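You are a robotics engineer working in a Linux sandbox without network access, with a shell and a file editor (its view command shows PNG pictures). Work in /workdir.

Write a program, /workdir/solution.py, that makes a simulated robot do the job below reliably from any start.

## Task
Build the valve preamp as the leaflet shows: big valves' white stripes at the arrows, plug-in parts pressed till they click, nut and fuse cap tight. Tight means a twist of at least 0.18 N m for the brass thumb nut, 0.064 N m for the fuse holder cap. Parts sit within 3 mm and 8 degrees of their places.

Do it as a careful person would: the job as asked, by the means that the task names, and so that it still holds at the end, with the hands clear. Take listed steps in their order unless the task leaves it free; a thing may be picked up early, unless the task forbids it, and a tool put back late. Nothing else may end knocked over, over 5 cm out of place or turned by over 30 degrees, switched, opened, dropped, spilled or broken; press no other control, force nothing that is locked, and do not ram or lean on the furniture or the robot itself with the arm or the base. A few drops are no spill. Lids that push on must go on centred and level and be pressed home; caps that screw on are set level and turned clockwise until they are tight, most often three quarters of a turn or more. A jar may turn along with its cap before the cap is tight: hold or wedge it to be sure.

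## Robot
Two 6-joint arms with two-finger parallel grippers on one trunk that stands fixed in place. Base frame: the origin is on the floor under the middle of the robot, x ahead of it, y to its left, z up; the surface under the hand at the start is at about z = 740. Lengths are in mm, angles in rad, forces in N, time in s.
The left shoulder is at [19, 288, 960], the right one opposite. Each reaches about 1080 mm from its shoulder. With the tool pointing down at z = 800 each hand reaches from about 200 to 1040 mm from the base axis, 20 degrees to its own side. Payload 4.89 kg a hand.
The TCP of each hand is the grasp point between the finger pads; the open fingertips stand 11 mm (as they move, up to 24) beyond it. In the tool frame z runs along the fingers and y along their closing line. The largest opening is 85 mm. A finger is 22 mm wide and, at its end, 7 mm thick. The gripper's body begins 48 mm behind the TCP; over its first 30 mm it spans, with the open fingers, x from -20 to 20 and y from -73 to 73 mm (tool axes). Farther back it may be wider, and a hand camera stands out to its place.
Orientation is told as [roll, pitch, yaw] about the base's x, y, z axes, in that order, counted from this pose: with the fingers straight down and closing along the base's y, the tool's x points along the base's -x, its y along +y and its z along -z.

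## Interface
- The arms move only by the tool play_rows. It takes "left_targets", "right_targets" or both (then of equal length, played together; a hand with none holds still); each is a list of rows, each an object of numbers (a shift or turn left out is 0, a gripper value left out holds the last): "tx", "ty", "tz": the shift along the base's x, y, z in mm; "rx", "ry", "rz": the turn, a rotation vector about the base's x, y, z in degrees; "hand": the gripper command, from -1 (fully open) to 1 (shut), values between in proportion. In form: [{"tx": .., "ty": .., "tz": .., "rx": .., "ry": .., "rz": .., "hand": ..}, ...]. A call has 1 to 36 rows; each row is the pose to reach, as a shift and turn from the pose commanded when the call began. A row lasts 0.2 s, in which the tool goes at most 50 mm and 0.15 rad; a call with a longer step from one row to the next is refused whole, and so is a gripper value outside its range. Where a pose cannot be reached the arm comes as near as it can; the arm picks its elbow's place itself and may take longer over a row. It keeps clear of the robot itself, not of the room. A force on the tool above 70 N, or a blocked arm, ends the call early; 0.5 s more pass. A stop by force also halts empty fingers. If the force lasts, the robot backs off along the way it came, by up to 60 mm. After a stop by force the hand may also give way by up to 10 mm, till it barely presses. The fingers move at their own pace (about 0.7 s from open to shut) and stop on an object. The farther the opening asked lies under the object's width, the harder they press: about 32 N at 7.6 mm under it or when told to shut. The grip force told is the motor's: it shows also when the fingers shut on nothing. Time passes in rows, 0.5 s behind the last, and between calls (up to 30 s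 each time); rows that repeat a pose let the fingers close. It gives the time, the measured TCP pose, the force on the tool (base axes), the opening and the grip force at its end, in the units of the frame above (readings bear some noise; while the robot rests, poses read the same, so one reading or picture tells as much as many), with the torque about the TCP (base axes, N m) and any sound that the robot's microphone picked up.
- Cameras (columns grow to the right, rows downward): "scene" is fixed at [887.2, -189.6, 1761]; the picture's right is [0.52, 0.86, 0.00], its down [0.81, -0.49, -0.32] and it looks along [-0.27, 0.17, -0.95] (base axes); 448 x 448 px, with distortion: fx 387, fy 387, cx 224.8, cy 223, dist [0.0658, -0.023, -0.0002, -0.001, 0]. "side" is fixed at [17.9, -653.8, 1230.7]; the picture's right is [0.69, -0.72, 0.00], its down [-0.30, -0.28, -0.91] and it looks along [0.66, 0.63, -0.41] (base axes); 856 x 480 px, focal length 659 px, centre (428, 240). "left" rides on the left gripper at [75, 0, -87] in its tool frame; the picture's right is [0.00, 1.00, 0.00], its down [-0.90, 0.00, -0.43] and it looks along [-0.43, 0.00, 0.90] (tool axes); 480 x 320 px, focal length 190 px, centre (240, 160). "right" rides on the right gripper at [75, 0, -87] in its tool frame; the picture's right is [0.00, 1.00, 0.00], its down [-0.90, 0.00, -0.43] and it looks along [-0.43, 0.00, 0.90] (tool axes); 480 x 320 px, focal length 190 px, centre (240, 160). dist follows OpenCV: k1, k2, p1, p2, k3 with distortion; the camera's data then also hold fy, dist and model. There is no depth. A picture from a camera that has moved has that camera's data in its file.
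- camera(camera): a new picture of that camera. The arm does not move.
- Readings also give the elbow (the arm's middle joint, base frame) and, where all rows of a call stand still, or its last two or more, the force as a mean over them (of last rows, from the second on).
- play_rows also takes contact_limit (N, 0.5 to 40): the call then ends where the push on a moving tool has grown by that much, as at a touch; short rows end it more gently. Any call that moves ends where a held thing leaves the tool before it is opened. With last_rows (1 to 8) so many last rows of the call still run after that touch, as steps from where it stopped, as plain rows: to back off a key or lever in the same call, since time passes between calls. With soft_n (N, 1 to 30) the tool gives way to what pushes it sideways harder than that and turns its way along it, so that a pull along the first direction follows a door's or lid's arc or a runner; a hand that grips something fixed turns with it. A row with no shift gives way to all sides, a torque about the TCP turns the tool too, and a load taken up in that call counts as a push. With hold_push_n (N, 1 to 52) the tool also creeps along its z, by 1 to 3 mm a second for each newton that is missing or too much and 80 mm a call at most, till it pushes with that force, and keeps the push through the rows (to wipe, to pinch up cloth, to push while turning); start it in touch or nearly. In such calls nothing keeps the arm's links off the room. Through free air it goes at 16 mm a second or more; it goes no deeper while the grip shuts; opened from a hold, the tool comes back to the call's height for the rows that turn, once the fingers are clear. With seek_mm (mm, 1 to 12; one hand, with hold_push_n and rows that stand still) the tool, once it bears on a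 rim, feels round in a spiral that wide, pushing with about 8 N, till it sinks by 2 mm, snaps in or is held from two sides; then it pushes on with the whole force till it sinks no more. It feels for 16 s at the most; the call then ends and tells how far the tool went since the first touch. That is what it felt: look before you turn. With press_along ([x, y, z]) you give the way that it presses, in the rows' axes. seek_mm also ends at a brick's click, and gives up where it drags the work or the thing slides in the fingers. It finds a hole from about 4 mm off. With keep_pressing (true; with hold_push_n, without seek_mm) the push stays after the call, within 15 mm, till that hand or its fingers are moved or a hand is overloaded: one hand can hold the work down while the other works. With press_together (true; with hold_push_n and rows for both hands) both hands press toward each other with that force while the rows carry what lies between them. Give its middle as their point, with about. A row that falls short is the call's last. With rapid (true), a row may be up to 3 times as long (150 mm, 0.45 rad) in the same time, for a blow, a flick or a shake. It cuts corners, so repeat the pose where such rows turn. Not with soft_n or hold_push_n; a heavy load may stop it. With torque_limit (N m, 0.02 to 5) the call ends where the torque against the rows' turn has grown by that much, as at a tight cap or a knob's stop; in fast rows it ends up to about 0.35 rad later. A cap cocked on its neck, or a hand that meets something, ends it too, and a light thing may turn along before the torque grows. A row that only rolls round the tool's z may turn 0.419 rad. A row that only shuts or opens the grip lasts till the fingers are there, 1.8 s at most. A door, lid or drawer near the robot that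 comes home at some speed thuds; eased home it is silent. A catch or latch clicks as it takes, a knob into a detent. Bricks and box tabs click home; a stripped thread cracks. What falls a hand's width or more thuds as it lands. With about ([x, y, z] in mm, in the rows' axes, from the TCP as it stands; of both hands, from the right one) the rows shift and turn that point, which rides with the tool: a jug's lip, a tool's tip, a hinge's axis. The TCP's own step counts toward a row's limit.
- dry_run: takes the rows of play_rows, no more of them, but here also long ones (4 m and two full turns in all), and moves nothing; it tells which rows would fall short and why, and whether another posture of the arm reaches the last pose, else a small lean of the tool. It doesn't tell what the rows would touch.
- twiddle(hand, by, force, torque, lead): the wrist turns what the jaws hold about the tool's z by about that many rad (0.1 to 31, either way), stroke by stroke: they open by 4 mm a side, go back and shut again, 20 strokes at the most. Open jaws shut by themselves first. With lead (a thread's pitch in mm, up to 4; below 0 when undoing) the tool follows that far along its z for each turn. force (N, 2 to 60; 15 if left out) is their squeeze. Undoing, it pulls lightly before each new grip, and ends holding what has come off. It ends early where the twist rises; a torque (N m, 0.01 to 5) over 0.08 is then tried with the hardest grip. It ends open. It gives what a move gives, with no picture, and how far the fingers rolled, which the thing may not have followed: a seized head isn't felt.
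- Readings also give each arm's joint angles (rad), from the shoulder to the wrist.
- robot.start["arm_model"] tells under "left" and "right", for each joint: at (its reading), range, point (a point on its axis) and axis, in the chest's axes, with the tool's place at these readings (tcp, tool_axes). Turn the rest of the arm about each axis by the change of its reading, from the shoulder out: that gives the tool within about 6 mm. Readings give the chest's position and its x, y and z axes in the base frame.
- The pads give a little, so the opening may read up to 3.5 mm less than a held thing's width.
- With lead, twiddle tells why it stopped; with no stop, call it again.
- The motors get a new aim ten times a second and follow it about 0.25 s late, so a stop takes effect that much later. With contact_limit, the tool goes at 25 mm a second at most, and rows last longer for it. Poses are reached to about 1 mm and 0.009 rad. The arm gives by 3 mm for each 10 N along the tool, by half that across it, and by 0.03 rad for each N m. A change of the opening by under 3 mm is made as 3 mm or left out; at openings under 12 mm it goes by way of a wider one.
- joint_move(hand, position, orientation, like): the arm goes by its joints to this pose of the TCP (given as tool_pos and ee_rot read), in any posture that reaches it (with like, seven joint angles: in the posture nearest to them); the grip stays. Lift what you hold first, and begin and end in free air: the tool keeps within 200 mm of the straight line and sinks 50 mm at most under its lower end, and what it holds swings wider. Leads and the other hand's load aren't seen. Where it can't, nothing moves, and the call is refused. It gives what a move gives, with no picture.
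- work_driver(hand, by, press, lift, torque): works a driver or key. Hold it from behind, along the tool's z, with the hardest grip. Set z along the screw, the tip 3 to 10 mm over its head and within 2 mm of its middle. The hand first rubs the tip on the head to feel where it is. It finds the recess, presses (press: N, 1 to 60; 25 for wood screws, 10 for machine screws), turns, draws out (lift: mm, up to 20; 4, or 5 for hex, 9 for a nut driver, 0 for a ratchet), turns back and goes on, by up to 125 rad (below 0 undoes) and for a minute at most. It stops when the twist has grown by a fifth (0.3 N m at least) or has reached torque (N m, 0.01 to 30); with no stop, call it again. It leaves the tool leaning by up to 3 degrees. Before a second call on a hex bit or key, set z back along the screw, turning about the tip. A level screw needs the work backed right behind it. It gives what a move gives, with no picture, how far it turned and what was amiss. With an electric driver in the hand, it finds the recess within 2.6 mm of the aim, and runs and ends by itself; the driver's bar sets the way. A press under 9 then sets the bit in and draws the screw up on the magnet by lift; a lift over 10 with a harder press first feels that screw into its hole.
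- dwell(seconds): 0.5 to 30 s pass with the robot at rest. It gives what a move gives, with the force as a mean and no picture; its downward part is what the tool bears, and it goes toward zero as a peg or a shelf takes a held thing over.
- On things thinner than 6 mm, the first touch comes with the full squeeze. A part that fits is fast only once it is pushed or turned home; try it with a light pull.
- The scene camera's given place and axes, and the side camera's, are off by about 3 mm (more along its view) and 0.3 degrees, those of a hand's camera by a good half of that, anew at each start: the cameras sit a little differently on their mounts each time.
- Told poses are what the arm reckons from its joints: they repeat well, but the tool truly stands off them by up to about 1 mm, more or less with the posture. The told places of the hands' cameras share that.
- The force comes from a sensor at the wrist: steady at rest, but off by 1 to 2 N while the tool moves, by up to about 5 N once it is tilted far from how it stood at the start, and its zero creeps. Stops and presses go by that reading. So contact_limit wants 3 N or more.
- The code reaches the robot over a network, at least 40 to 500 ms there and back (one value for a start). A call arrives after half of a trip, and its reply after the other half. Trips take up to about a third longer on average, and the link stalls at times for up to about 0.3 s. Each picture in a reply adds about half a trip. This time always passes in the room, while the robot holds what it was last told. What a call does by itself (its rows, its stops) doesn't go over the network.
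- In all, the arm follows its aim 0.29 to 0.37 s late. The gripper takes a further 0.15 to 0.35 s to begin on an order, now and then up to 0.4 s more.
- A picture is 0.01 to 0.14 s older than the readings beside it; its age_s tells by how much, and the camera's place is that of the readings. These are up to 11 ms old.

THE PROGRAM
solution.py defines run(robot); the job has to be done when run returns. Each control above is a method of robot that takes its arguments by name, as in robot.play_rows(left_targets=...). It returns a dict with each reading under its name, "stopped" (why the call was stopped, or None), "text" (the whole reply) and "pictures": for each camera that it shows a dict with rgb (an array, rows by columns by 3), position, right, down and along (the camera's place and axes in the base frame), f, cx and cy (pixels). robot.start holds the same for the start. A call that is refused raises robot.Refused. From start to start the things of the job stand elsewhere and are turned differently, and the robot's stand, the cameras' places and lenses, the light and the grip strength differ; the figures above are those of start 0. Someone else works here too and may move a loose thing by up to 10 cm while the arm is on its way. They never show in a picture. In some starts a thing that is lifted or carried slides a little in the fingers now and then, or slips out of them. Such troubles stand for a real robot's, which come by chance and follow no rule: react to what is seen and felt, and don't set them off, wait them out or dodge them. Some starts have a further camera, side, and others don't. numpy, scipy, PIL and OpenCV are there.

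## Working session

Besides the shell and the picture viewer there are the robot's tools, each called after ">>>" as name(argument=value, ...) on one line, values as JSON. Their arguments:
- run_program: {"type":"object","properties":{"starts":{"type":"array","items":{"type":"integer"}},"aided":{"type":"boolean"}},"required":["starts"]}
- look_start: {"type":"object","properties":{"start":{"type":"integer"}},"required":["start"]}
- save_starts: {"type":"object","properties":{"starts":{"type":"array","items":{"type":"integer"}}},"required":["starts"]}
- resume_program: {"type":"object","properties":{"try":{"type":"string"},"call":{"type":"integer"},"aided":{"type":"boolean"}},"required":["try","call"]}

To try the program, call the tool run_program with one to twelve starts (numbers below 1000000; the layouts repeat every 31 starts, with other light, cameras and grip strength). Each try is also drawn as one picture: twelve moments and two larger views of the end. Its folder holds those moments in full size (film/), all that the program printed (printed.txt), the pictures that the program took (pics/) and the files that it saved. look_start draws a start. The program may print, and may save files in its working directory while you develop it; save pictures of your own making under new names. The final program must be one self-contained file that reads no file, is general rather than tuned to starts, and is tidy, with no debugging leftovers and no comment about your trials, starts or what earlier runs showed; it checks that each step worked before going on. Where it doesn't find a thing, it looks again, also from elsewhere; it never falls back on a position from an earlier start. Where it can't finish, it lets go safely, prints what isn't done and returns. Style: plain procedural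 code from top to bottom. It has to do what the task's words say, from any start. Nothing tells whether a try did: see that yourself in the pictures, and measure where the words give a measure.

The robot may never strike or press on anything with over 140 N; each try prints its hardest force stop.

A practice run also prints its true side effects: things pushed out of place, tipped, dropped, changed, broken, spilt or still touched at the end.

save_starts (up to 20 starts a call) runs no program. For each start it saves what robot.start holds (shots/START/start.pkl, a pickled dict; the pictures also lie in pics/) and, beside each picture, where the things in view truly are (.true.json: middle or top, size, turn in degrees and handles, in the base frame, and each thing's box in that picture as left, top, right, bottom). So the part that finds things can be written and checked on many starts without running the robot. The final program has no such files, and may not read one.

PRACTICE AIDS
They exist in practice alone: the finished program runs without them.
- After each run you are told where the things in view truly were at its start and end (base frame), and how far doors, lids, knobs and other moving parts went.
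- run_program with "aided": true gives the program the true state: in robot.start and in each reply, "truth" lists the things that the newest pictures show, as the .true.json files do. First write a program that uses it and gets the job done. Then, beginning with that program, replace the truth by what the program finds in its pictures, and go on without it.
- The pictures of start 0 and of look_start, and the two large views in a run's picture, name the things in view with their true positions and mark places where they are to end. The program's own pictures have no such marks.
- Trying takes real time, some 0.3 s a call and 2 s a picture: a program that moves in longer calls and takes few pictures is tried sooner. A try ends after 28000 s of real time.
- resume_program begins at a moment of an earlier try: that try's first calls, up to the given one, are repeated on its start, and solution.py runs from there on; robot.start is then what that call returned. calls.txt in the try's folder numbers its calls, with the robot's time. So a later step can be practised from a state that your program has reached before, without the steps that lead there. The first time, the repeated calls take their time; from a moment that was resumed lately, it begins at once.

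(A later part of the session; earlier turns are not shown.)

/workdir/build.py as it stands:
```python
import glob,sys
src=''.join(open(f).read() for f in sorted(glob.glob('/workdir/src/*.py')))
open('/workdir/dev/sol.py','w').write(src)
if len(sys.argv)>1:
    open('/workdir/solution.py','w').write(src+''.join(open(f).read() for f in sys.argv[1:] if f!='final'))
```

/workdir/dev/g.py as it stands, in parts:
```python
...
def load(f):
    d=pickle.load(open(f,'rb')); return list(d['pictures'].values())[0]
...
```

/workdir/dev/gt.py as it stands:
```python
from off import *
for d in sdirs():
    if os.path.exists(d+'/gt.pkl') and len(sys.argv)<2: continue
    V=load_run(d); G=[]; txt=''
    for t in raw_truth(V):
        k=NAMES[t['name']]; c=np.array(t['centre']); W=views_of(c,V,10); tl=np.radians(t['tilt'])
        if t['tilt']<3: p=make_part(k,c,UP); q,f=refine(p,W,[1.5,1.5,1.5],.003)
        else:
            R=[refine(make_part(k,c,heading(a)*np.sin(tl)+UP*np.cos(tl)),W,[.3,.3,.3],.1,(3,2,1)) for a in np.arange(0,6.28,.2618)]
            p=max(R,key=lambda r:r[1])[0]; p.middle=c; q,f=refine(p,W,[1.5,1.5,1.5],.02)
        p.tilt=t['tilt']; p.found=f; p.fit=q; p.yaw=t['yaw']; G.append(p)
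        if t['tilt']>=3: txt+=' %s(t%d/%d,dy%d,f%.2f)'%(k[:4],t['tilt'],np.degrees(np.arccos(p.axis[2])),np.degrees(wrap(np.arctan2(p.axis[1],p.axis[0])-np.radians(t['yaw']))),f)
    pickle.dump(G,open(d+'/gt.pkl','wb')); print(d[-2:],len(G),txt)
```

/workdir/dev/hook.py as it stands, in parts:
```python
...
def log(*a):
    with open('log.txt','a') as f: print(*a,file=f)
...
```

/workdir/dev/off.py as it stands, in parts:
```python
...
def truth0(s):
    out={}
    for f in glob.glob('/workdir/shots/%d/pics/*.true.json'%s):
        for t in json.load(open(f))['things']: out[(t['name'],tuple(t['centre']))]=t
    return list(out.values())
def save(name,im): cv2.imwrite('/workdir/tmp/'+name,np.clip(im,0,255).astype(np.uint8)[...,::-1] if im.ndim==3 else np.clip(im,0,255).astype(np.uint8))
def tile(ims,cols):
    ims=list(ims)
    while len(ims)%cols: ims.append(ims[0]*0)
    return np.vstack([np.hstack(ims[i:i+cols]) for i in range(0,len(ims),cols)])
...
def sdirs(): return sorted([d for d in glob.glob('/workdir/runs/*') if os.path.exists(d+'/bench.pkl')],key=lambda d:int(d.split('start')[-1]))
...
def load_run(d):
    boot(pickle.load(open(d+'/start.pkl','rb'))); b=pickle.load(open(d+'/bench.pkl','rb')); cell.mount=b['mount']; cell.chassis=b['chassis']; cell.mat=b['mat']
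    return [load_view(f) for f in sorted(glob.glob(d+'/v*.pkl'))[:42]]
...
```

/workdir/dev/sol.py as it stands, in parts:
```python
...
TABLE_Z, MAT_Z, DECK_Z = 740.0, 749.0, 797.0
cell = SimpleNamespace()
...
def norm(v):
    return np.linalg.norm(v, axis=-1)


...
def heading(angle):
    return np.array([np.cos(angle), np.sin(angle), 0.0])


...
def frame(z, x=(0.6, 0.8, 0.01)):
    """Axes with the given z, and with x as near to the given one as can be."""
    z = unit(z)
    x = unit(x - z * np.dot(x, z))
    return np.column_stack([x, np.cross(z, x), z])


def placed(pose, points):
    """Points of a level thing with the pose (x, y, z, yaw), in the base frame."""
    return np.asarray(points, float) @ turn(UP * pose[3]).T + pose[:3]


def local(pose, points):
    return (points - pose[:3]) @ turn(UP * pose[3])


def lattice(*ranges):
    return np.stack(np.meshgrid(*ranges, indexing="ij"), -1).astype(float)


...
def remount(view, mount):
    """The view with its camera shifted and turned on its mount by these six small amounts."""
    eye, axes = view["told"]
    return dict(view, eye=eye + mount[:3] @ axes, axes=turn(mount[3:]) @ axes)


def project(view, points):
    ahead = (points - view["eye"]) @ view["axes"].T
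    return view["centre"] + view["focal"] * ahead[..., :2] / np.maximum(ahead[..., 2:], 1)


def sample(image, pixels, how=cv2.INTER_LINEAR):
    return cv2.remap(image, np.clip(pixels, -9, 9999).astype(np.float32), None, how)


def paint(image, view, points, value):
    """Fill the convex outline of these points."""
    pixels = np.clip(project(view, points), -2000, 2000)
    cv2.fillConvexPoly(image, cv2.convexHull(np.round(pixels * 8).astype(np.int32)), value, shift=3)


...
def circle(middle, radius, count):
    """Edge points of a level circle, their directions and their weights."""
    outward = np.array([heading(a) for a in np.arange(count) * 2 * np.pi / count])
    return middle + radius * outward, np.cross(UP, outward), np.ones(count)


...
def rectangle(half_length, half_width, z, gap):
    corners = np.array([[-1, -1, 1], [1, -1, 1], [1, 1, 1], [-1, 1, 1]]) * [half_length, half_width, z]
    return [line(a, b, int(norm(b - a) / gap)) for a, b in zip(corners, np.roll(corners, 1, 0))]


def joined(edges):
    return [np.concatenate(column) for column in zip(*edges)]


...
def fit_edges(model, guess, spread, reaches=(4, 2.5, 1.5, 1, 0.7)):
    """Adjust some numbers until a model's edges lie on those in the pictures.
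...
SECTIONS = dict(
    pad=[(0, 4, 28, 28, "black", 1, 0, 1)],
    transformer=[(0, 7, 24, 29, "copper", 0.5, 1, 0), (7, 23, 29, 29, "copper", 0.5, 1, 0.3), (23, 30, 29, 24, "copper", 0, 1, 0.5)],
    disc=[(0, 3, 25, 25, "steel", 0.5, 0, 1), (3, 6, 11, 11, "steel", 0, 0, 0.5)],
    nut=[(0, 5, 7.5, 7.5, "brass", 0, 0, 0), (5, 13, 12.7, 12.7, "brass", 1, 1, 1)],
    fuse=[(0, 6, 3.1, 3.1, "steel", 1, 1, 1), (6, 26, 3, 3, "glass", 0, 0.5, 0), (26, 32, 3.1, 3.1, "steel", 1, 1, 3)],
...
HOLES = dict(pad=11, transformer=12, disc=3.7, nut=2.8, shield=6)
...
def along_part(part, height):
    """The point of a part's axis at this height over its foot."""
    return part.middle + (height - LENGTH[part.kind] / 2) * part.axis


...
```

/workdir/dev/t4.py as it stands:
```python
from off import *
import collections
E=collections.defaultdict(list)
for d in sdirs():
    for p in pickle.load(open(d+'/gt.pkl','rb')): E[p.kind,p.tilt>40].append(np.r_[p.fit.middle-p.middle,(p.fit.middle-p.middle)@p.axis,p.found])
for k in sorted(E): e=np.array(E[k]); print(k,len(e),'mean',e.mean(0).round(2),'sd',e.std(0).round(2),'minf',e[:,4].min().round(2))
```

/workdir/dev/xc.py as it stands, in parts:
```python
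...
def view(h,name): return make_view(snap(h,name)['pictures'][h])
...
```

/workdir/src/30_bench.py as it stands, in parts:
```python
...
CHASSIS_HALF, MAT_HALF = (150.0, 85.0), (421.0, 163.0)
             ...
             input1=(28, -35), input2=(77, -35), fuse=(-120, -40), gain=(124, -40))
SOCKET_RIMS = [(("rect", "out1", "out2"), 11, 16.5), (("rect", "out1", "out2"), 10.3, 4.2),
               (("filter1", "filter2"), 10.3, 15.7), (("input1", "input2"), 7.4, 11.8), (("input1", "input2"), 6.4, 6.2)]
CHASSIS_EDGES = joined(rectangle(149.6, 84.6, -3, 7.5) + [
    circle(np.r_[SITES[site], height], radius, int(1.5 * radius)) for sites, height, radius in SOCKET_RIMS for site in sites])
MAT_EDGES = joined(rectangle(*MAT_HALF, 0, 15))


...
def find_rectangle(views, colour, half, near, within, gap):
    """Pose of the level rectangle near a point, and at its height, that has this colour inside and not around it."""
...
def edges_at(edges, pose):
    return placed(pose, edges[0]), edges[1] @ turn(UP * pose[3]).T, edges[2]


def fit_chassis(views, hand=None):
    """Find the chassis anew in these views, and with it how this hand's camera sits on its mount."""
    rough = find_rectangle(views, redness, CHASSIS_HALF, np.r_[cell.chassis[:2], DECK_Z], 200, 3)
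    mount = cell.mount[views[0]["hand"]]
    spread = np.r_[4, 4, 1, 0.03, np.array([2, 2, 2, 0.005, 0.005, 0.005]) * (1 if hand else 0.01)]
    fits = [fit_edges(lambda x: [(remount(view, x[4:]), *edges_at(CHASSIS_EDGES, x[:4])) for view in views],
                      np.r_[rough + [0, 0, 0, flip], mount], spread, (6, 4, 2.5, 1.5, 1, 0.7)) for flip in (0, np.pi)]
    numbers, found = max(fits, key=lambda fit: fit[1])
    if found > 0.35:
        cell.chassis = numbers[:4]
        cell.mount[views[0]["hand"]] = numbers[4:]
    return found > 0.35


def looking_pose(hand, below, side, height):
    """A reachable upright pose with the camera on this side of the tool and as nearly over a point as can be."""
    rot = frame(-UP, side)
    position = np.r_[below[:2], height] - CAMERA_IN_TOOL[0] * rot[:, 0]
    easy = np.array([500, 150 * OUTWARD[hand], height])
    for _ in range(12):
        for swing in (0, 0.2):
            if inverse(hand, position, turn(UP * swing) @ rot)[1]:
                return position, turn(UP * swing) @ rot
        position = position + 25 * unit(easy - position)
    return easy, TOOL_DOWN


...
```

View /workdir/tmp/z.png

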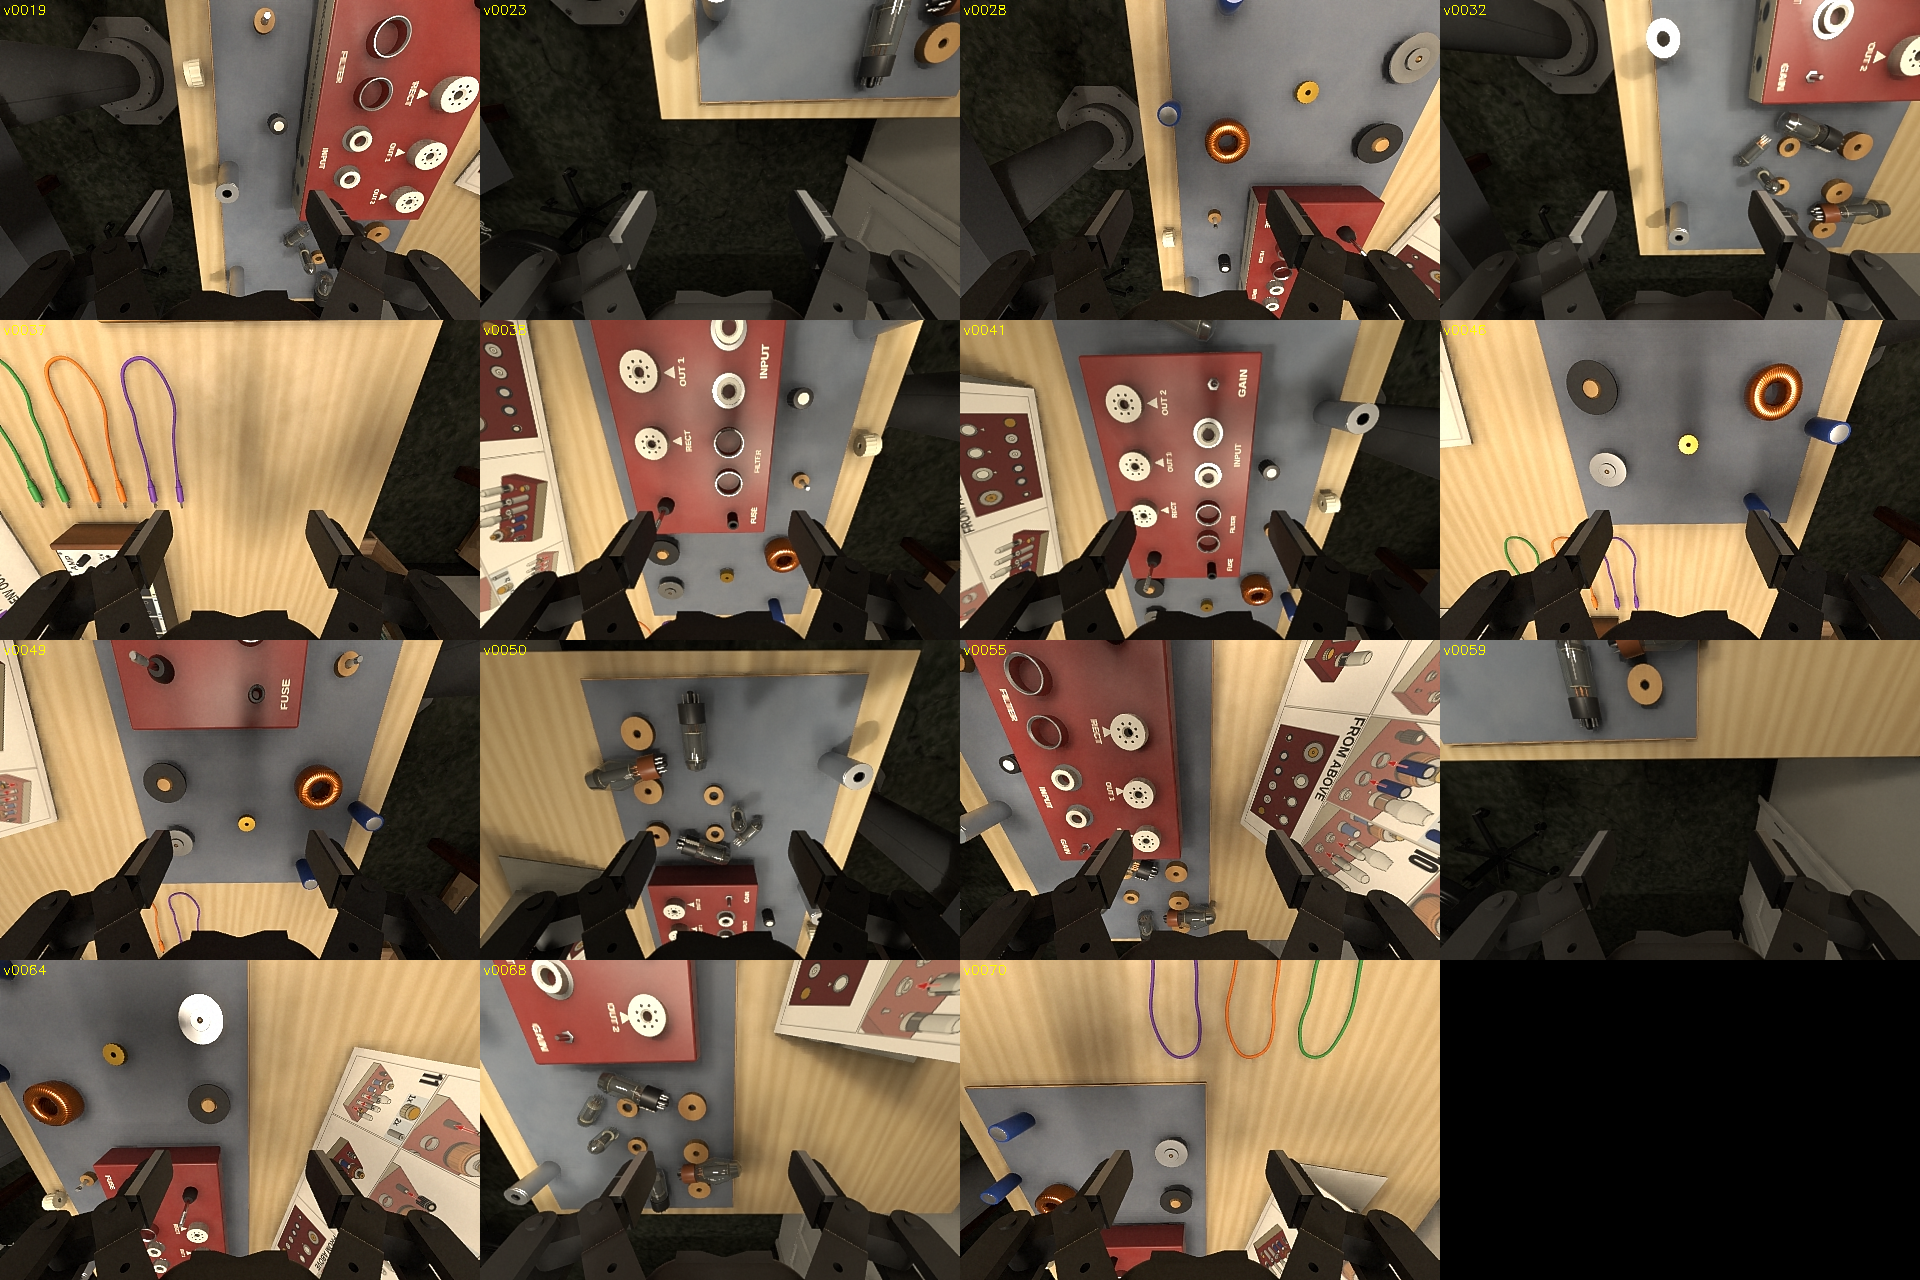

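```bash
cd /workdir; python3 - <<'E'
import re
s=open('src/30_bench.py').read()
s=s.replace('''SOCKET_RIMS = [(("rect", "out1", "out2"), 11, 16.5), (("rect", "out1", "out2"), 10.3, 4.2),
               (("filter1", "filter2"), 10.3, 15.7), (("input1", "input2"), 7.4, 11.8), (("input1", "input2"), 6.4, 6.2)]
CHASSIS_EDGES = joined(rectangle(149.6, 84.6, -3, 7.5) + [''','''SOCKET_RIMS = [(("rect", "out1", "out2"), 12.4, 16.5), (("rect", "out1", "out2"), 11.7, 4.2),
               (("filter1", "filter2"), 11.7, 15.7), (("input1", "input2"), 8.8, 11.8), (("input1", "input2"), 7.8, 6.2)]
CHASSIS_EDGES = joined(rectangle(149.6, 84.6, -1.6, 7.5) + [''')
s=s.replace("spread = np.r_[4, 4, 1, 0.03,","spread = np.r_[4, 4, 0.1, 0.03,")
s=s.replace('''MAT_EDGES = joined(rectangle(*MAT_HALF, 0, 15))
''','''STANDS = [(215, 105, 17, 12), (290, 105, 17, 12), (365, 105, 17, 12), (215, 15, 11.5, 12), (280, 15, 11.5, 12), (-90, -105, 9, 12),
          (-220, 110, 9, 16), (-320, 110, 9, 12)]
MAT_EDGES = joined(rectangle(*MAT_HALF, 0, 15) + [circle((u, v, height), radius, 20) for u, v, radius, height in STANDS[:6]])
''')
s=s.replace('''def looking_pose(''','''def fit_mat(views):
    rough = find_rectangle(views, greyness, MAT_HALF, np.r_[cell.chassis[:2], MAT_Z], 200, 5)
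    cell.mat = fit_edges(lambda x: [(view, *edges_at(MAT_EDGES, x)) for view in views if view["hand"]],
                         rough, (10, 10, 0.05, 0.03), (8, 5, 3, 2, 1))[0]


def looking_pose(''')
open('src/30_bench.py','w').write(s)
E
cat > dev/t6.py <<'E'
from off import *
ims=[]
for d in sdirs():
    V=load_run(d)
    F=sorted(glob.glob(d+'/v*.pkl'))
    for h,i in (('left',0),('right',3)):
        cell.mount[h]=np.zeros(6); ok=fit_chassis([remount(v,np.zeros(6)) for v in V[i:i+3]],h)
    V=[remount(v,cell.mount[v['hand']]) for v in V]
    m0=cell.mat.copy(); fit_mat(V[:6]); m1=cell.mat.copy(); fit_mat(V)
    print(d[-2:],(m0-cell.mat).round(3),(m1-cell.mat).round(3),local(cell.mat,cell.chassis[:3]).round(1),np.degrees(cell.chassis[3]-cell.mat[3]).round(1),cell.mount['left'][:3].round(1))
    pickle.dump(dict(chassis=cell.chassis,mat=cell.mat,mount=cell.mount),open(d+'/bench.pkl','wb'))
    g=placed(cell.mat,lattice(np.arange(240,-240,-1.),np.arange(-480,480,1.),[0])[:,:,0][...,[1,0,2]])
    for z in (0,12):
        S=[]
        for v in V:
            p=project(v,g+[0,0,z]); a=sample(v['image'],p); a[(sample(v['free'],p)<.9)|(norm(g-v['eye'])>380)]=np.nan; S.append(a[:,:,:].astype(np.float16))
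        if z==12: ims.append(np.nan_to_num(np.nanmean(np.array(S,np.float32),0)))
pickle.dump(ims,open('/workdir/tmp/ortho.pkl','wb'))
m=np.median(ims,0); m=cv2.resize(m,None,fx=2,fy=2,interpolation=cv2.INTER_CUBIC)
for u,v,r,h in STANDS: cv2.circle(m,(int((u+480)*2+1),int((240-v)*2+1)),int(r*2),(0,255,0),1)
save('z.png',m)
E
cd dev; time python3 t6.py 2>&1 | grep -v Warn
```

```text
  if z==12: ims.append(np.nan_to_num(np.nanmean(np.array(S,np.float32),0)))
62 [-1.739  0.528 -0.052 -0.012] [ 3.5800e-01 -2.2805e+01 -6.7000e-02  2.0000e-03] [ 0.9 34.3 47.9] 0.2 [ 0.6 -0.6  1.6]
63 [-1.528 -4.658  0.059  0.   ] [ 0.069  1.541  0.053 -0.   ] [ 0.6 34.5 48.1] -0.0 [ 0.5 -0.1 -5. ]
64 [4.016 5.032 0.012 0.014] [5.2776e+01 5.3103e+01 1.0000e-02 0.0000e+00] [-0.9 35.4 48. ] -0.1 [ 0.2 -0.7  0.5]
65 [-3.180e-01  1.564e+00 -6.600e-02 -1.000e-03] [ 0.188  0.795 -0.032  0.   ] [-0.5 35.7 47.9] 0.0 [-0.8  0.1 -2.5]
66 [-0.684 -0.143 -0.067  0.012] [ 9.4200e-01  7.4007e+01 -4.3000e-02 -0.0000e+00] [ 0.7 35.3 47.9] -0.1 [ 0.  -1.8 -3.5]
67 [-0.692  1.488  0.113  0.008] [ 1.6700e-01  2.1056e+01  7.9000e-02 -3.0000e-03] [-0.8 35.3 48.1] -0.1 [-0.1  0.3  0.4]
68 [-4.480e-01  5.449e+00 -1.300e-02  5.000e-03] [ 6.21e-01  7.43e+01 -2.10e-02 -1.00e-03] [ 0.4 35.6 48. ] -0.1 [-0.3  1.6 -1.5]
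69 [ 4.311 -0.87   0.025  0.018] [ 0.35   0.21  -0.015 -0.001] [ 1.2 35.3 48. ] 0.2 [ 0.2 -0.7 -2.8]
70 [-0.105  1.155 -0.029  0.017] [ 0.346  0.766 -0.027 -0.002] [-0.8 35.9 48. ] -0.2 [0.9 1.1 1.4]
71 [-1.088e+00  1.771e+00  1.050e-01 -1.000e-03] [ 1.9200e-01  7.5035e+01  8.3000e-02 -2.0000e-03] [-0.7 34.9 48.1] -0.1 [ 1.  -1.3  6.6]
72 [ 1.733e+00  3.819e+00 -4.600e-02 -2.000e-03] [-2.1100e-01 -6.0964e+01 -7.7000e-02 -3.0000e-03] [22.3 82.7 48. ] -4.2 [0.5 0.5 0.9]
75 [ 8.590e-01  2.696e+00  5.600e-02 -2.000e-03] [ 3.1200e-01  6.5558e+01  2.6000e-02 -5.0000e-03] [-16.6  61.9  48.1] 186.8 [ 0.4 -0.7  3.6]
77 [-2.230e-01  2.061e+00  1.300e-02 -2.000e-03] [-3.1800e-01  7.5276e+01  3.0000e-02  0.0000e+00] [-1.  35.8 48. ] 0.0 [ 0.6 -1.1  0.2]
80 [-1.565 -4.078 -0.01   0.007] [ 0.01   4.537 -0.008  0.005] [-0.2 34.4 48. ] 0.4 [ 1.  -1.4 -1.8]
81 [-1.151e+00  2.427e+00  2.400e-02  2.000e-03] [1.6400e-01 7.3399e+01 3.0000e-02 5.0000e-03] [-16.6  84.8  48. ] 180.9 [ 1.  -0.5  1.3]
85 [-2.136 -3.67   0.08  -0.006] [1.8560e+00 7.2567e+01 6.7000e-02 3.0000e-03] [-0.1 34.  48.1] 0.3 [-1.   1.3 -2.2]
real	2m18.906s
user	2m17.974s
sys	0m11.405s
```

View /workdir/tmp/z.png

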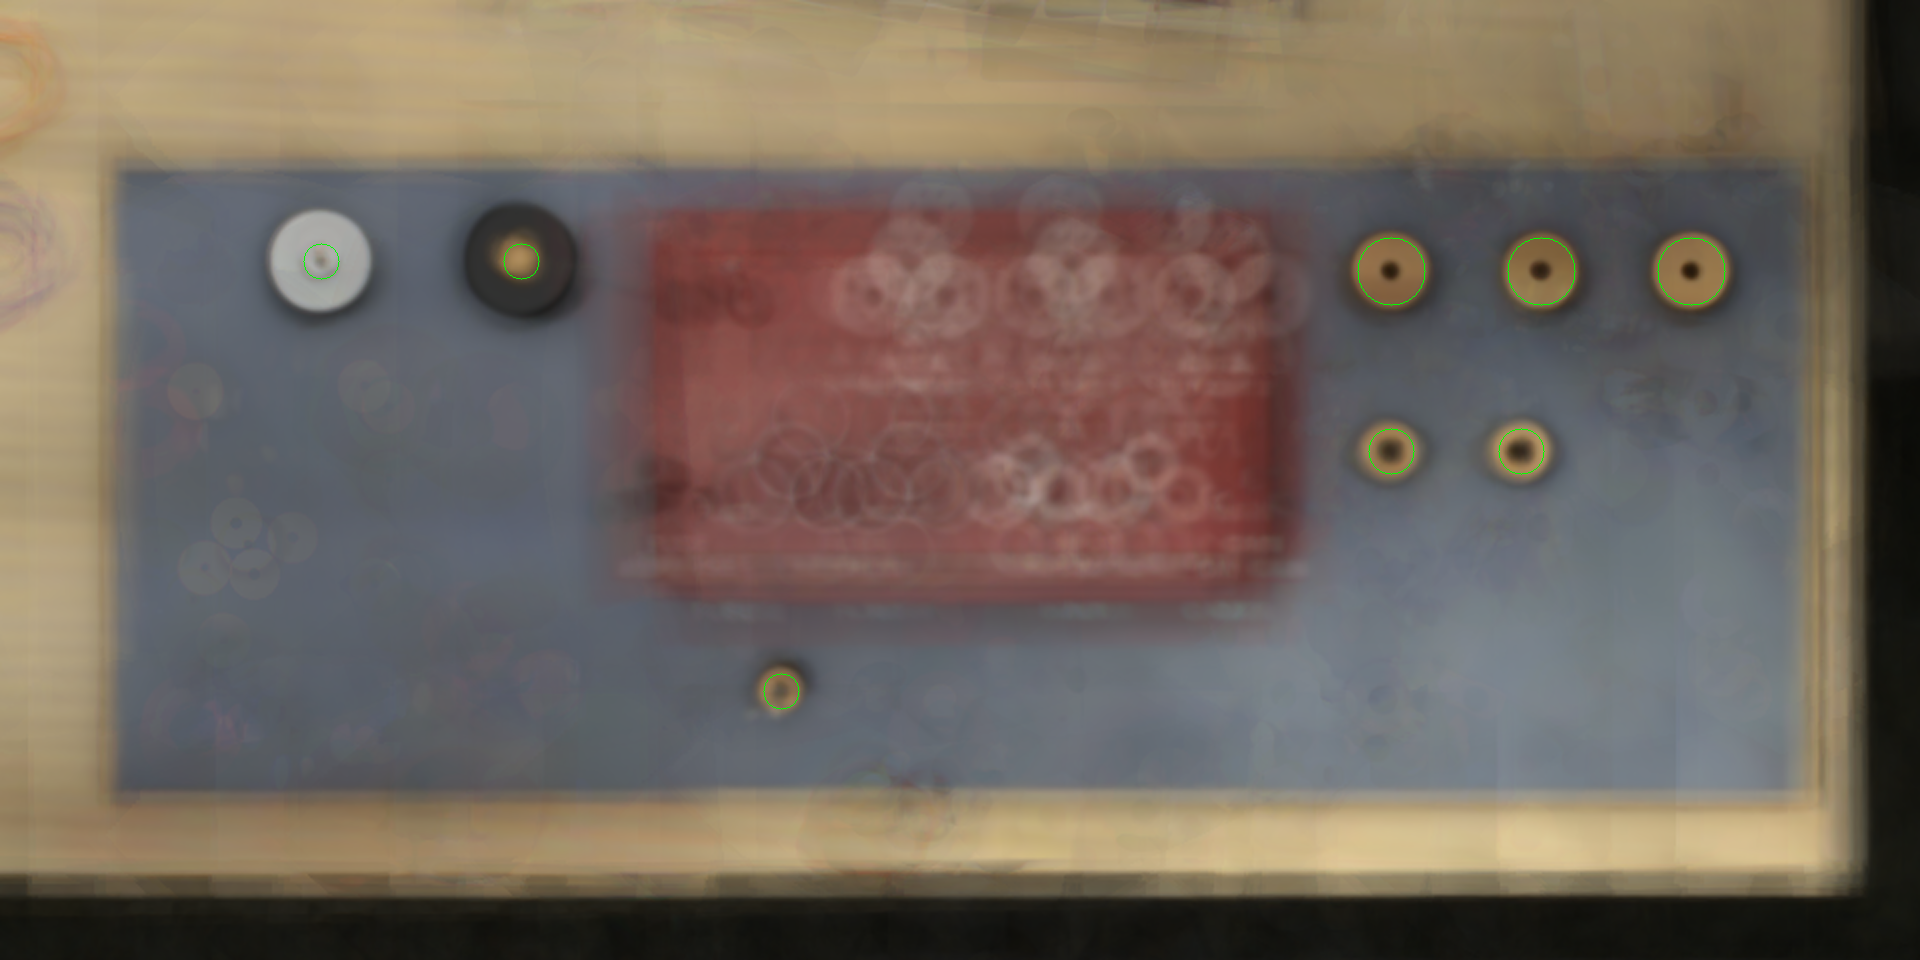

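```bash
cd /workdir; python3 - <<'E'
s=open('src/30_bench.py').read()
s=s.replace('''STANDS = [(215, 105, 17, 12), (290, 105, 17, 12), (365, 105, 17, 12), (215, 15, 11.5, 12), (280, 15, 11.5, 12), (-90, -105, 9, 12),
          (-220, 110, 9, 16), (-320, 110, 9, 12)]''','''STANDS = [(215, 105, 19, 12), (290, 105, 19, 12), (365, 105, 19, 12), (215, 15, 14, 12), (280, 15, 14, 12), (-90, -105, 11, 12),
          (-220, 110, 10, 12), (-320, 110, 10, 12)]''')
s=s.replace("np.array([2, 2, 2, 0.005","np.array([1.5, 1.5, 3.5, 0.005")
open('src/30_bench.py','w').write(s)
E
cat > dev/pal.py <<'E'
from off import *
MATS=['none','mat','wood','red','cork','black','copper','steel','brass','glass','brown','blue','cream','white']
RING=np.array([heading(a) for a in np.arange(16)*np.pi/8])
def labels(v,G):
    L=np.zeros(v['free'].shape,np.uint8); K=L.copy()
    def poly(pose,hx,hy,z,val,cy=0):
        g=placed(pose,lattice(np.linspace(-hx,hx,12),np.linspace(-hy,hy,6)+cy,z).reshape(-1,3)); g=g[(g-v['eye'])@v['axes'][2]>15]
        if len(g)>2: paint(L,v,g,val)
    poly(cell.mat,436,192,[-9],2,-8); poly(cell.mat,424,166,[-9,0],0); poly(cell.mat,421,163,[0],1)
    items=[]
    for u,w,r,h in STANDS: items.append((1e4,placed(cell.mat,np.r_[RING*r+[u,w,0],RING*r+[u,w,h]]),4,0))
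    for p in G:
        R=RING@frame(p.axis).T
        for j,(h0,h1,r0,r1,c,*_) in enumerate(SECTIONS[p.kind]):
            a,b=along_part(p,h0),along_part(p,h1); items.append((norm(v['eye']-(a+b)/2),np.r_[a+R*r0,b+R*r1],MATS.index(c),list(SECTIONS).index(p.kind)*8+j+8))
        if p.kind in HOLES: items.append((norm(v['eye']-b)-30,b+R*(HOLES[p.kind]+1),0,0))
    for d,pts,m,k in sorted(items,key=lambda t:-t[0]):
        if ((pts-v['eye'])@v['axes'][2]).min()>15: paint(L,v,pts,m); paint(K,v,pts,k)
    poly(cell.chassis,152,87,[-48,12],0); poly(cell.chassis,145,10,[0],3,70)
    k=np.ones((3,3),np.uint8); L[(cv2.erode(L,k)!=cv2.dilate(L,k))|(v['free']<1)]=0
    return L,K
if __name__=='__main__':
    D={}
    for d in sdirs():
        V=load_run(d); G=[p.fit for p in pickle.load(open(d+'/gt.pkl','rb'))]; rows=[]; meds=[]
        for i,v in enumerate(V):
            L,K=labels(v,G); im=v['image']; y,x=np.nonzero(L); keep=np.random.rand(len(y))<np.where(L[y,x]<4,.02,1); y,x=y[keep],x[keep]
            tex=np.sqrt(cv2.GaussianBlur(v['edges'][...,2],(0,0),1.5))
            rows.append(np.c_[im[y,x],tex[y,x],L[y,x],K[y,x],np.full(len(y),i),np.full(len(y),v['hand']=='right')].astype(np.float32))
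            meds.append(np.median(im[L==1],0) if (L==1).sum()>2000 else np.full(3,np.nan))
        D[d]=np.concatenate(rows),np.array(meds); m=np.array(meds); H=np.array([v['hand']=='right' for v in V])
        print(d[-2:],*[(np.nanmedian(m[H==h],0).round(),np.nanstd(np.log(m[H==h][:,1])).round(2),np.nanstd(np.log(m[H==h][:,2]/m[H==h][:,0])).round(3)) for h in (0,1)])
    pickle.dump(D,open('/workdir/tmp/pal.pkl','wb'))
E
cd dev; time python3 gt.py redo > /dev/null; time python3 pal.py; python3 t4.py
```

```text
62 (array([113., 110., 108.]), np.float64(0.12), np.float64(0.016)) (array([115., 114., 112.]), np.float64(0.09), np.float64(0.015))
63 (array([ 93., 101., 114.]), np.float64(0.12), np.float64(0.011)) (array([103., 109., 123.]), np.float64(0.13), np.float64(0.01))
64 (array([120., 120., 126.], dtype=float32), np.float32(0.1), np.float32(0.037)) (array([117., 121., 126.], dtype=float32), np.float32(0.08), np.float32(0.017))
65 (array([123., 120., 118.]), np.float64(0.1), np.float64(0.017)) (array([108., 113., 114.]), np.float64(0.07), np.float64(0.01))
66 (array([113., 114., 117.]), np.float64(0.15), np.float64(0.019)) (array([116., 119., 130.]), np.float64(0.13), np.float64(0.015))
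67 (array([85., 90., 97.]), np.float64(0.13), np.float64(0.017)) (array([144., 145., 150.]), np.float64(0.09), np.float64(0.016))
68 (array([ 88.,  95., 103.]), np.float64(0.13), np.float64(0.018)) (array([105., 112., 119.]), np.float64(0.12), np.float64(0.014))
69 (array([107., 106., 110.]), np.float64(0.11), np.float64(0.016)) (array([105., 113., 125.]), np.float64(0.11), np.float64(0.015))
70 (array([ 90.,  99., 112.]), np.float64(0.12), np.float64(0.024)) (array([ 90., 102., 119.]), np.float64(0.07), np.float64(0.013))
71 (array([88., 91., 94.]), np.float64(0.12), np.float64(0.018)) (array([82., 89., 95.]), np.float64(0.08), np.float64(0.017))
72 (array([86., 91., 96.]), np.float64(0.07), np.float64(0.017)) (array([101., 109., 116.]), np.float64(0.1), np.float64(0.008))
75 (array([78., 85., 91.]), np.float64(0.08), np.float64(0.024)) (array([ 96., 100., 108.]), np.float64(0.1), np.float64(0.01))
77 (array([87., 84., 83.]), np.float64(0.09), np.float64(0.017)) (array([90., 89., 89.]), np.float64(0.09), np.float64(0.017))
80 (array([141., 144., 153.]), np.float64(0.19), np.float64(0.016)) (array([147., 154., 166.]), np.float64(0.17), np.float64(0.009))
81 (array([86., 89., 92.]), np.float64(0.1), np.float64(0.012)) (array([ 93., 100., 108.]), np.float64(0.1), np.float64(0.011))
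85 (array([113., 123., 134.]), np.float64(0.12), np.float64(0.025)) (array([126., 123., 124.]), np.float64(0.11), np.float64(0.014))
('cap', False) 12 mean [-0.11 -0.07  0.43  0.43  0.54] sd [0.52 0.54 0.44 0.44 0.04] minf 0.46
('cap', True) 4 mean [-0.26 -1.   -0.05  0.42  0.45] sd [0.35 0.65 0.5  0.1  0.06] minf 0.34
('capacitor', False) 28 mean [-0.24  0.05  0.84  0.84  0.5 ] sd [0.57 0.81 0.48 0.48 0.06] minf 0.39
('capacitor', True) 4 mean [0.22 0.28 0.11 0.21 0.55] sd [0.54 0.43 0.42 0.54 0.03] minf 0.51
('disc', False) 16 mean [-0.11  0.23 -1.26 -1.26  0.54] sd [0.55 0.45 0.24 0.24 0.03] minf 0.48
('fuse', False) 16 mean [-0.2  -0.   -0.1  -0.1   0.37] sd [0.47 0.48 0.46 0.46 0.05] minf 0.26
('nut', False) 16 mean [-0.36  0.06 -0.08 -0.08  0.68] sd [0.46 0.6  0.23 0.23 0.03] minf 0.61
('output', False) 7 mean [ 0.39 -0.33  0.48  0.48  0.42] sd [0.66 0.69 0.52 0.52 0.04] minf 0.36
('output', True) 25 mean [-0.15 -0.22 -0.98  0.94  0.38] sd [1.05 0.94 0.68 0.74 0.05] minf 0.27
('pad', False) 16 mean [ 0.03  0.29 -0.79 -0.79  0.56] sd [0.44 0.43 0.15 0.15 0.04] minf 0.49
('rectifier', False) 4 mean [ 0.16 -0.12  0.43  0.43  0.4 ] sd [0.88 0.55 0.22 0.22 0.03] minf 0.35
('rectifier', True) 12 mean [ 0.47 -0.21 -0.26  1.23  0.39] sd [1.05 1.42 0.48 0.8  0.03] minf 0.34
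('shield', False) 28 mean [ 0.22 -0.53  0.19  0.19  0.51] sd [0.89 0.59 0.35 0.35 0.05] minf 0.4
('shield', True) 4 mean [ 0.25 -0.21 -0.12  0.79  0.42] sd [0.88 0.4  0.39 0.31 0.04] minf 0.36
('small', False) 29 mean [ 0.29 -0.41 -1.07 -1.07  0.38] sd [0.77 0.64 0.57 0.57 0.04] minf 0.28
('small', True) 3 mean [ 1.02  0.54  0.51 -2.09  0.31] sd [1.03 1.83 0.13 0.61 0.03] minf 0.28
('transformer', False) 16 mean [-0.33 -0.22 -0.36 -0.32  0.4 ] sd [0.43 0.65 0.84 0.83 0.03] minf 0.34
real	0m46.738s
user	0m45.262s
sys	0m0.770s

real	0m21.101s
user	0m20.407s
sys	0m0.728s
```

```bash
cd /workdir/dev; cat > pal2.py <<'E'
from off import *
from pal import MATS
np.set_printoptions(precision=2,suppress=True,linewidth=170)
D=pickle.load(open('/workdir/tmp/pal.pkl','rb')); X=[];Y=[];K=[]
for d,(r,m) in D.items():
    for h in (0,1):
        q=r[r[:,7]==h]; ref=np.median(q[q[:,4]==1][:,:3],0); c=np.log((q[:,:3]/ref*100+12)/112)
        X.append(np.c_[c[:,1],c[:,0]-c[:,1],c[:,2]-c[:,1],np.log(q[:,3]+.01)]); Y.append(q[:,4]); K.append(q[:,5])
X,Y,K=map(np.concatenate,(X,Y,K)); pickle.dump((X,Y,K),open('/workdir/tmp/pal2.pkl','wb'))
for i,n in enumerate(MATS):
    if (Y==i).any(): print(n,(Y==i).sum(),*np.percentile(X[Y==i],[10,50,90],axis=0).T)
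for k in np.unique(K)[1:].astype(int):
    kind=list(SECTIONS)[k//8-1]; s=(K==k)&(Y==MATS.index(SECTIONS[kind][k%8][4]))
    if s.sum()>50: print(kind,k%8,s.sum(),*np.percentile(X[s],[10,50,90],axis=0).T)
ims=[]
for i,n in enumerate(MATS):
    if (Y==i).any():
        col=[]
        for a,b,ra,rb in ((1,0,(-.8,1.2),(-2,1.2)),(2,0,(-1.3,.7),(-2,1.2)),(3,0,(-4.6,-.6),(-2,1.2))):
            Hh=np.histogram2d(X[Y==i][:,b],X[Y==i][:,a],(160,150),(rb,ra))[0][::-1]; im=(Hh/Hh.max())**.4*255; im[0]=im[:,0]=90; im[60,::4]=200; im[::4,int(np.clip((0-ra[0])/(ra[1]-ra[0])*150,0,149))]=200; col.append(im)
        im=np.vstack(col).astype(np.uint8); cv2.putText(im,n,(3,14),0,.5,255); ims.append(im)
save('z.png',np.hstack(ims))
E
python3 pal2.py
```

```text
mat 373120 [-0.29  0.    0.21] [-0.01 -0.    0.02] [-0.01  0.01  0.02] [-4.26 -3.98 -3.05]
wood 56477 [-0.04  0.34  0.57] [0.11 0.16 0.19] [-0.35 -0.31 -0.26] [-4.01 -3.61 -2.67]
red 18663 [-0.66 -0.38  0.16] [0.29 0.61 0.77] [-0.14 -0.11 -0.09] [-4.14 -3.8  -2.04]
cork 486319 [-0.79  0.02  0.25] [0.2  0.27 0.31] [-0.49 -0.43 -0.29] [-3.31 -2.14 -1.55]
black 340414 [-1.27 -0.65 -0.47] [0.02 0.05 0.09] [-0.12 -0.08 -0.03] [-3.8  -2.56 -1.73]
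copper 249993 [-1.01 -0.67  0.28] [0.34 0.6  0.69] [-0.95 -0.72 -0.34] [-3.12 -2.05 -1.24]
steel 585623 [-0.34  0.1   0.71] [-0.01  0.04  0.08] [-0.12 -0.07  0.01] [-3.86 -2.98 -1.73]
brass 43197 [-0.58  0.21  0.84] [0.04 0.23 0.28] [-0.97 -0.77 -0.27] [-2.83 -2.13 -1.45]
glass 829444 [-0.79 -0.44 -0.04] [0.01 0.05 0.15] [-0.24 -0.1  -0.04] [-3.12 -2.36 -1.57]
brown 65205 [-1.04 -0.59 -0.21] [0.3  0.48 0.54] [-0.47 -0.39 -0.2 ] [-3.25 -2.53 -1.78]
blue 148786 [-1.17 -0.78 -0.26] [-0.34 -0.19 -0.03] [0.18 0.44 0.56] [-3.37 -2.54 -1.78]
pad 0 178368 [-0.76 -0.58 -0.48] [0.03 0.05 0.07] [-0.09 -0.08 -0.05] [-3.95 -3.07 -2.04]
transformer 0 1024 [-1.15 -0.95 -0.69] [0.18 0.35 0.52] [-0.52 -0.25 -0.09] [-2.57 -2.3  -2.01]
transformer 1 54512 [-1.12 -0.92 -0.63] [0.39 0.57 0.66] [-0.83 -0.62 -0.24] [-3.5  -2.83 -2.2 ]
transformer 2 194457 [-0.94 -0.56  0.38] [0.32 0.61 0.7 ] [-0.97 -0.76 -0.37] [-2.76 -1.82 -1.18]
disc 0 144068 [0.01 0.31 0.8 ] [0.03 0.05 0.07] [-0.11 -0.09 -0.05] [-3.94 -3.16 -1.73]
disc 1 32474 [-0.16  0.26  0.79] [0.03 0.05 0.07] [-0.12 -0.09 -0.06] [-3.69 -2.89 -1.92]
nut 1 43197 [-0.58  0.21  0.84] [0.04 0.23 0.28] [-0.97 -0.77 -0.27] [-2.83 -2.13 -1.45]
fuse 0 207 [-0.93 -0.21  0.12] [0.27 0.29 0.33] [-0.56 -0.44 -0.39] [-2.65 -1.76 -1.49]
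fuse 1 5364 [-0.47 -0.17  0.09] [0.11 0.17 0.26] [-0.39 -0.24 -0.17] [-2.62 -2.3  -1.9 ]
fuse 2 5289 [-0.4   0.01  0.7 ] [0.02 0.05 0.1 ] [-0.12 -0.07 -0.03] [-2.58 -1.93 -1.25]
cap 0 54683 [-1.48 -0.94 -0.35] [-0.02  0.04  0.13] [-0.2  -0.05  0.03] [-2.8  -2.01 -1.52]
cap 1 15375 [0.02 0.6  0.81] [0.02 0.06 0.08] [-0.14 -0.11 -0.05] [-2.17 -1.33 -0.92]
rectifier 0 14503 [-1.24 -0.58  0.07] [0.02 0.06 0.16] [-0.16 -0.07 -0.02] [-2.11 -1.5  -0.88]
rectifier 1 65205 [-1.04 -0.59 -0.21] [0.3  0.48 0.54] [-0.47 -0.39 -0.2 ] [-3.25 -2.53 -1.78]
rectifier 2 116945 [-0.76 -0.48 -0.09] [0.02 0.07 0.21] [-0.29 -0.13 -0.07] [-3.33 -2.68 -1.83]
rectifier 3 73479 [-0.75 -0.45 -0.05] [0.02 0.06 0.15] [-0.3  -0.11 -0.06] [-3.32 -2.65 -1.83]
rectifier 4 67766 [-0.76 -0.44 -0.  ] [0.02 0.06 0.16] [-0.28 -0.12 -0.04] [-2.96 -2.35 -1.52]
output 0 24234 [-1.27 -0.54  0.14] [0.02 0.05 0.14] [-0.21 -0.07 -0.02] [-2.08 -1.48 -0.93]
output 1 107363 [-1.38 -0.98 -0.34] [0.03 0.06 0.13] [-0.17 -0.08 -0.04] [-3.13 -2.3  -1.54]
output 2 262816 [-0.82 -0.49 -0.1 ] [0.02 0.05 0.14] [-0.25 -0.11 -0.06] [-3.18 -2.44 -1.66]
output 3 51888 [-0.77 -0.46 -0.05] [0.   0.05 0.15] [-0.25 -0.1  -0.01] [-3.08 -2.4  -1.41]
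capacitor 0 148786 [-1.17 -0.78 -0.26] [-0.34 -0.19 -0.03] [0.18 0.44 0.56] [-3.37 -2.54 -1.78]
capacitor 1 59906 [-0.06  0.45  0.9 ] [-0.02  0.04  0.06] [-0.09 -0.05  0.08] [-3.6  -2.45 -1.65]
small 0 1706 [-0.45 -0.18  0.15] [-0.01  0.02  0.06] [-0.08 -0.03  0.01] [-3.02 -2.59 -1.96]
small 1 131694 [-0.73 -0.35  0.01] [-0.01  0.03  0.08] [-0.16 -0.08 -0.03] [-2.83 -2.23 -1.65]
small 2 79049 [-0.67 -0.4  -0.06] [0.01 0.05 0.1 ] [-0.13 -0.1  -0.04] [-2.61 -2.17 -1.48]
shield 0 328304 [-0.42 -0.09  0.46] [-0.01  0.03  0.11] [-0.15 -0.04  0.01] [-3.85 -3.1  -1.9 ]
```

View /workdir/tmp/z.png

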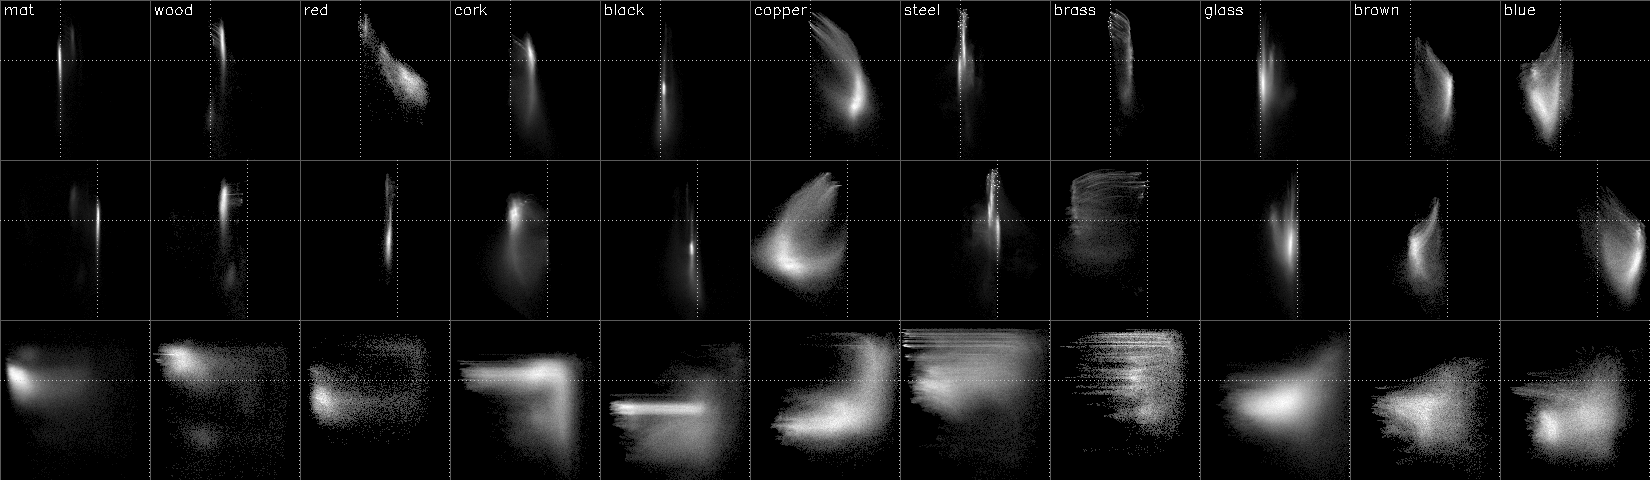

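```bash
cd /workdir/dev; cat > t7.py <<'E'
from off import *
ims=[]
for s in range(31):
    st=pickle.load(open('/workdir/shots/%d/start.pkl'%s,'rb')); im=st['pictures']['scene']['rgb'].copy()
    cv2.putText(im,str(s),(5,30),0,1,(255,255,0),2); ims.append(cv2.resize(im,(240,240),interpolation=cv2.INTER_AREA))
save('z.png',tile(ims,8))
print({t['name'] for s in range(31) for t in truth0(s)})
print([(s,t['centre'],t['tilt']) for s in range(31) for t in truth0(s) if 'knob' in t['name']])
E
python3 t7.py
```

```text
{'large gain knob', 'steel clamp disc', 'cartridge fuse', 'valve shield', 'preamp chassis', 'output valve', 'fuse holder cap', 'brass thumb nut', 'rubber transformer pad', 'ring transformer', 'filter capacitor', 'small input valve', 'rectifier valve'}
[(3, [639.0, 107.0, 758.0], 0)]
```

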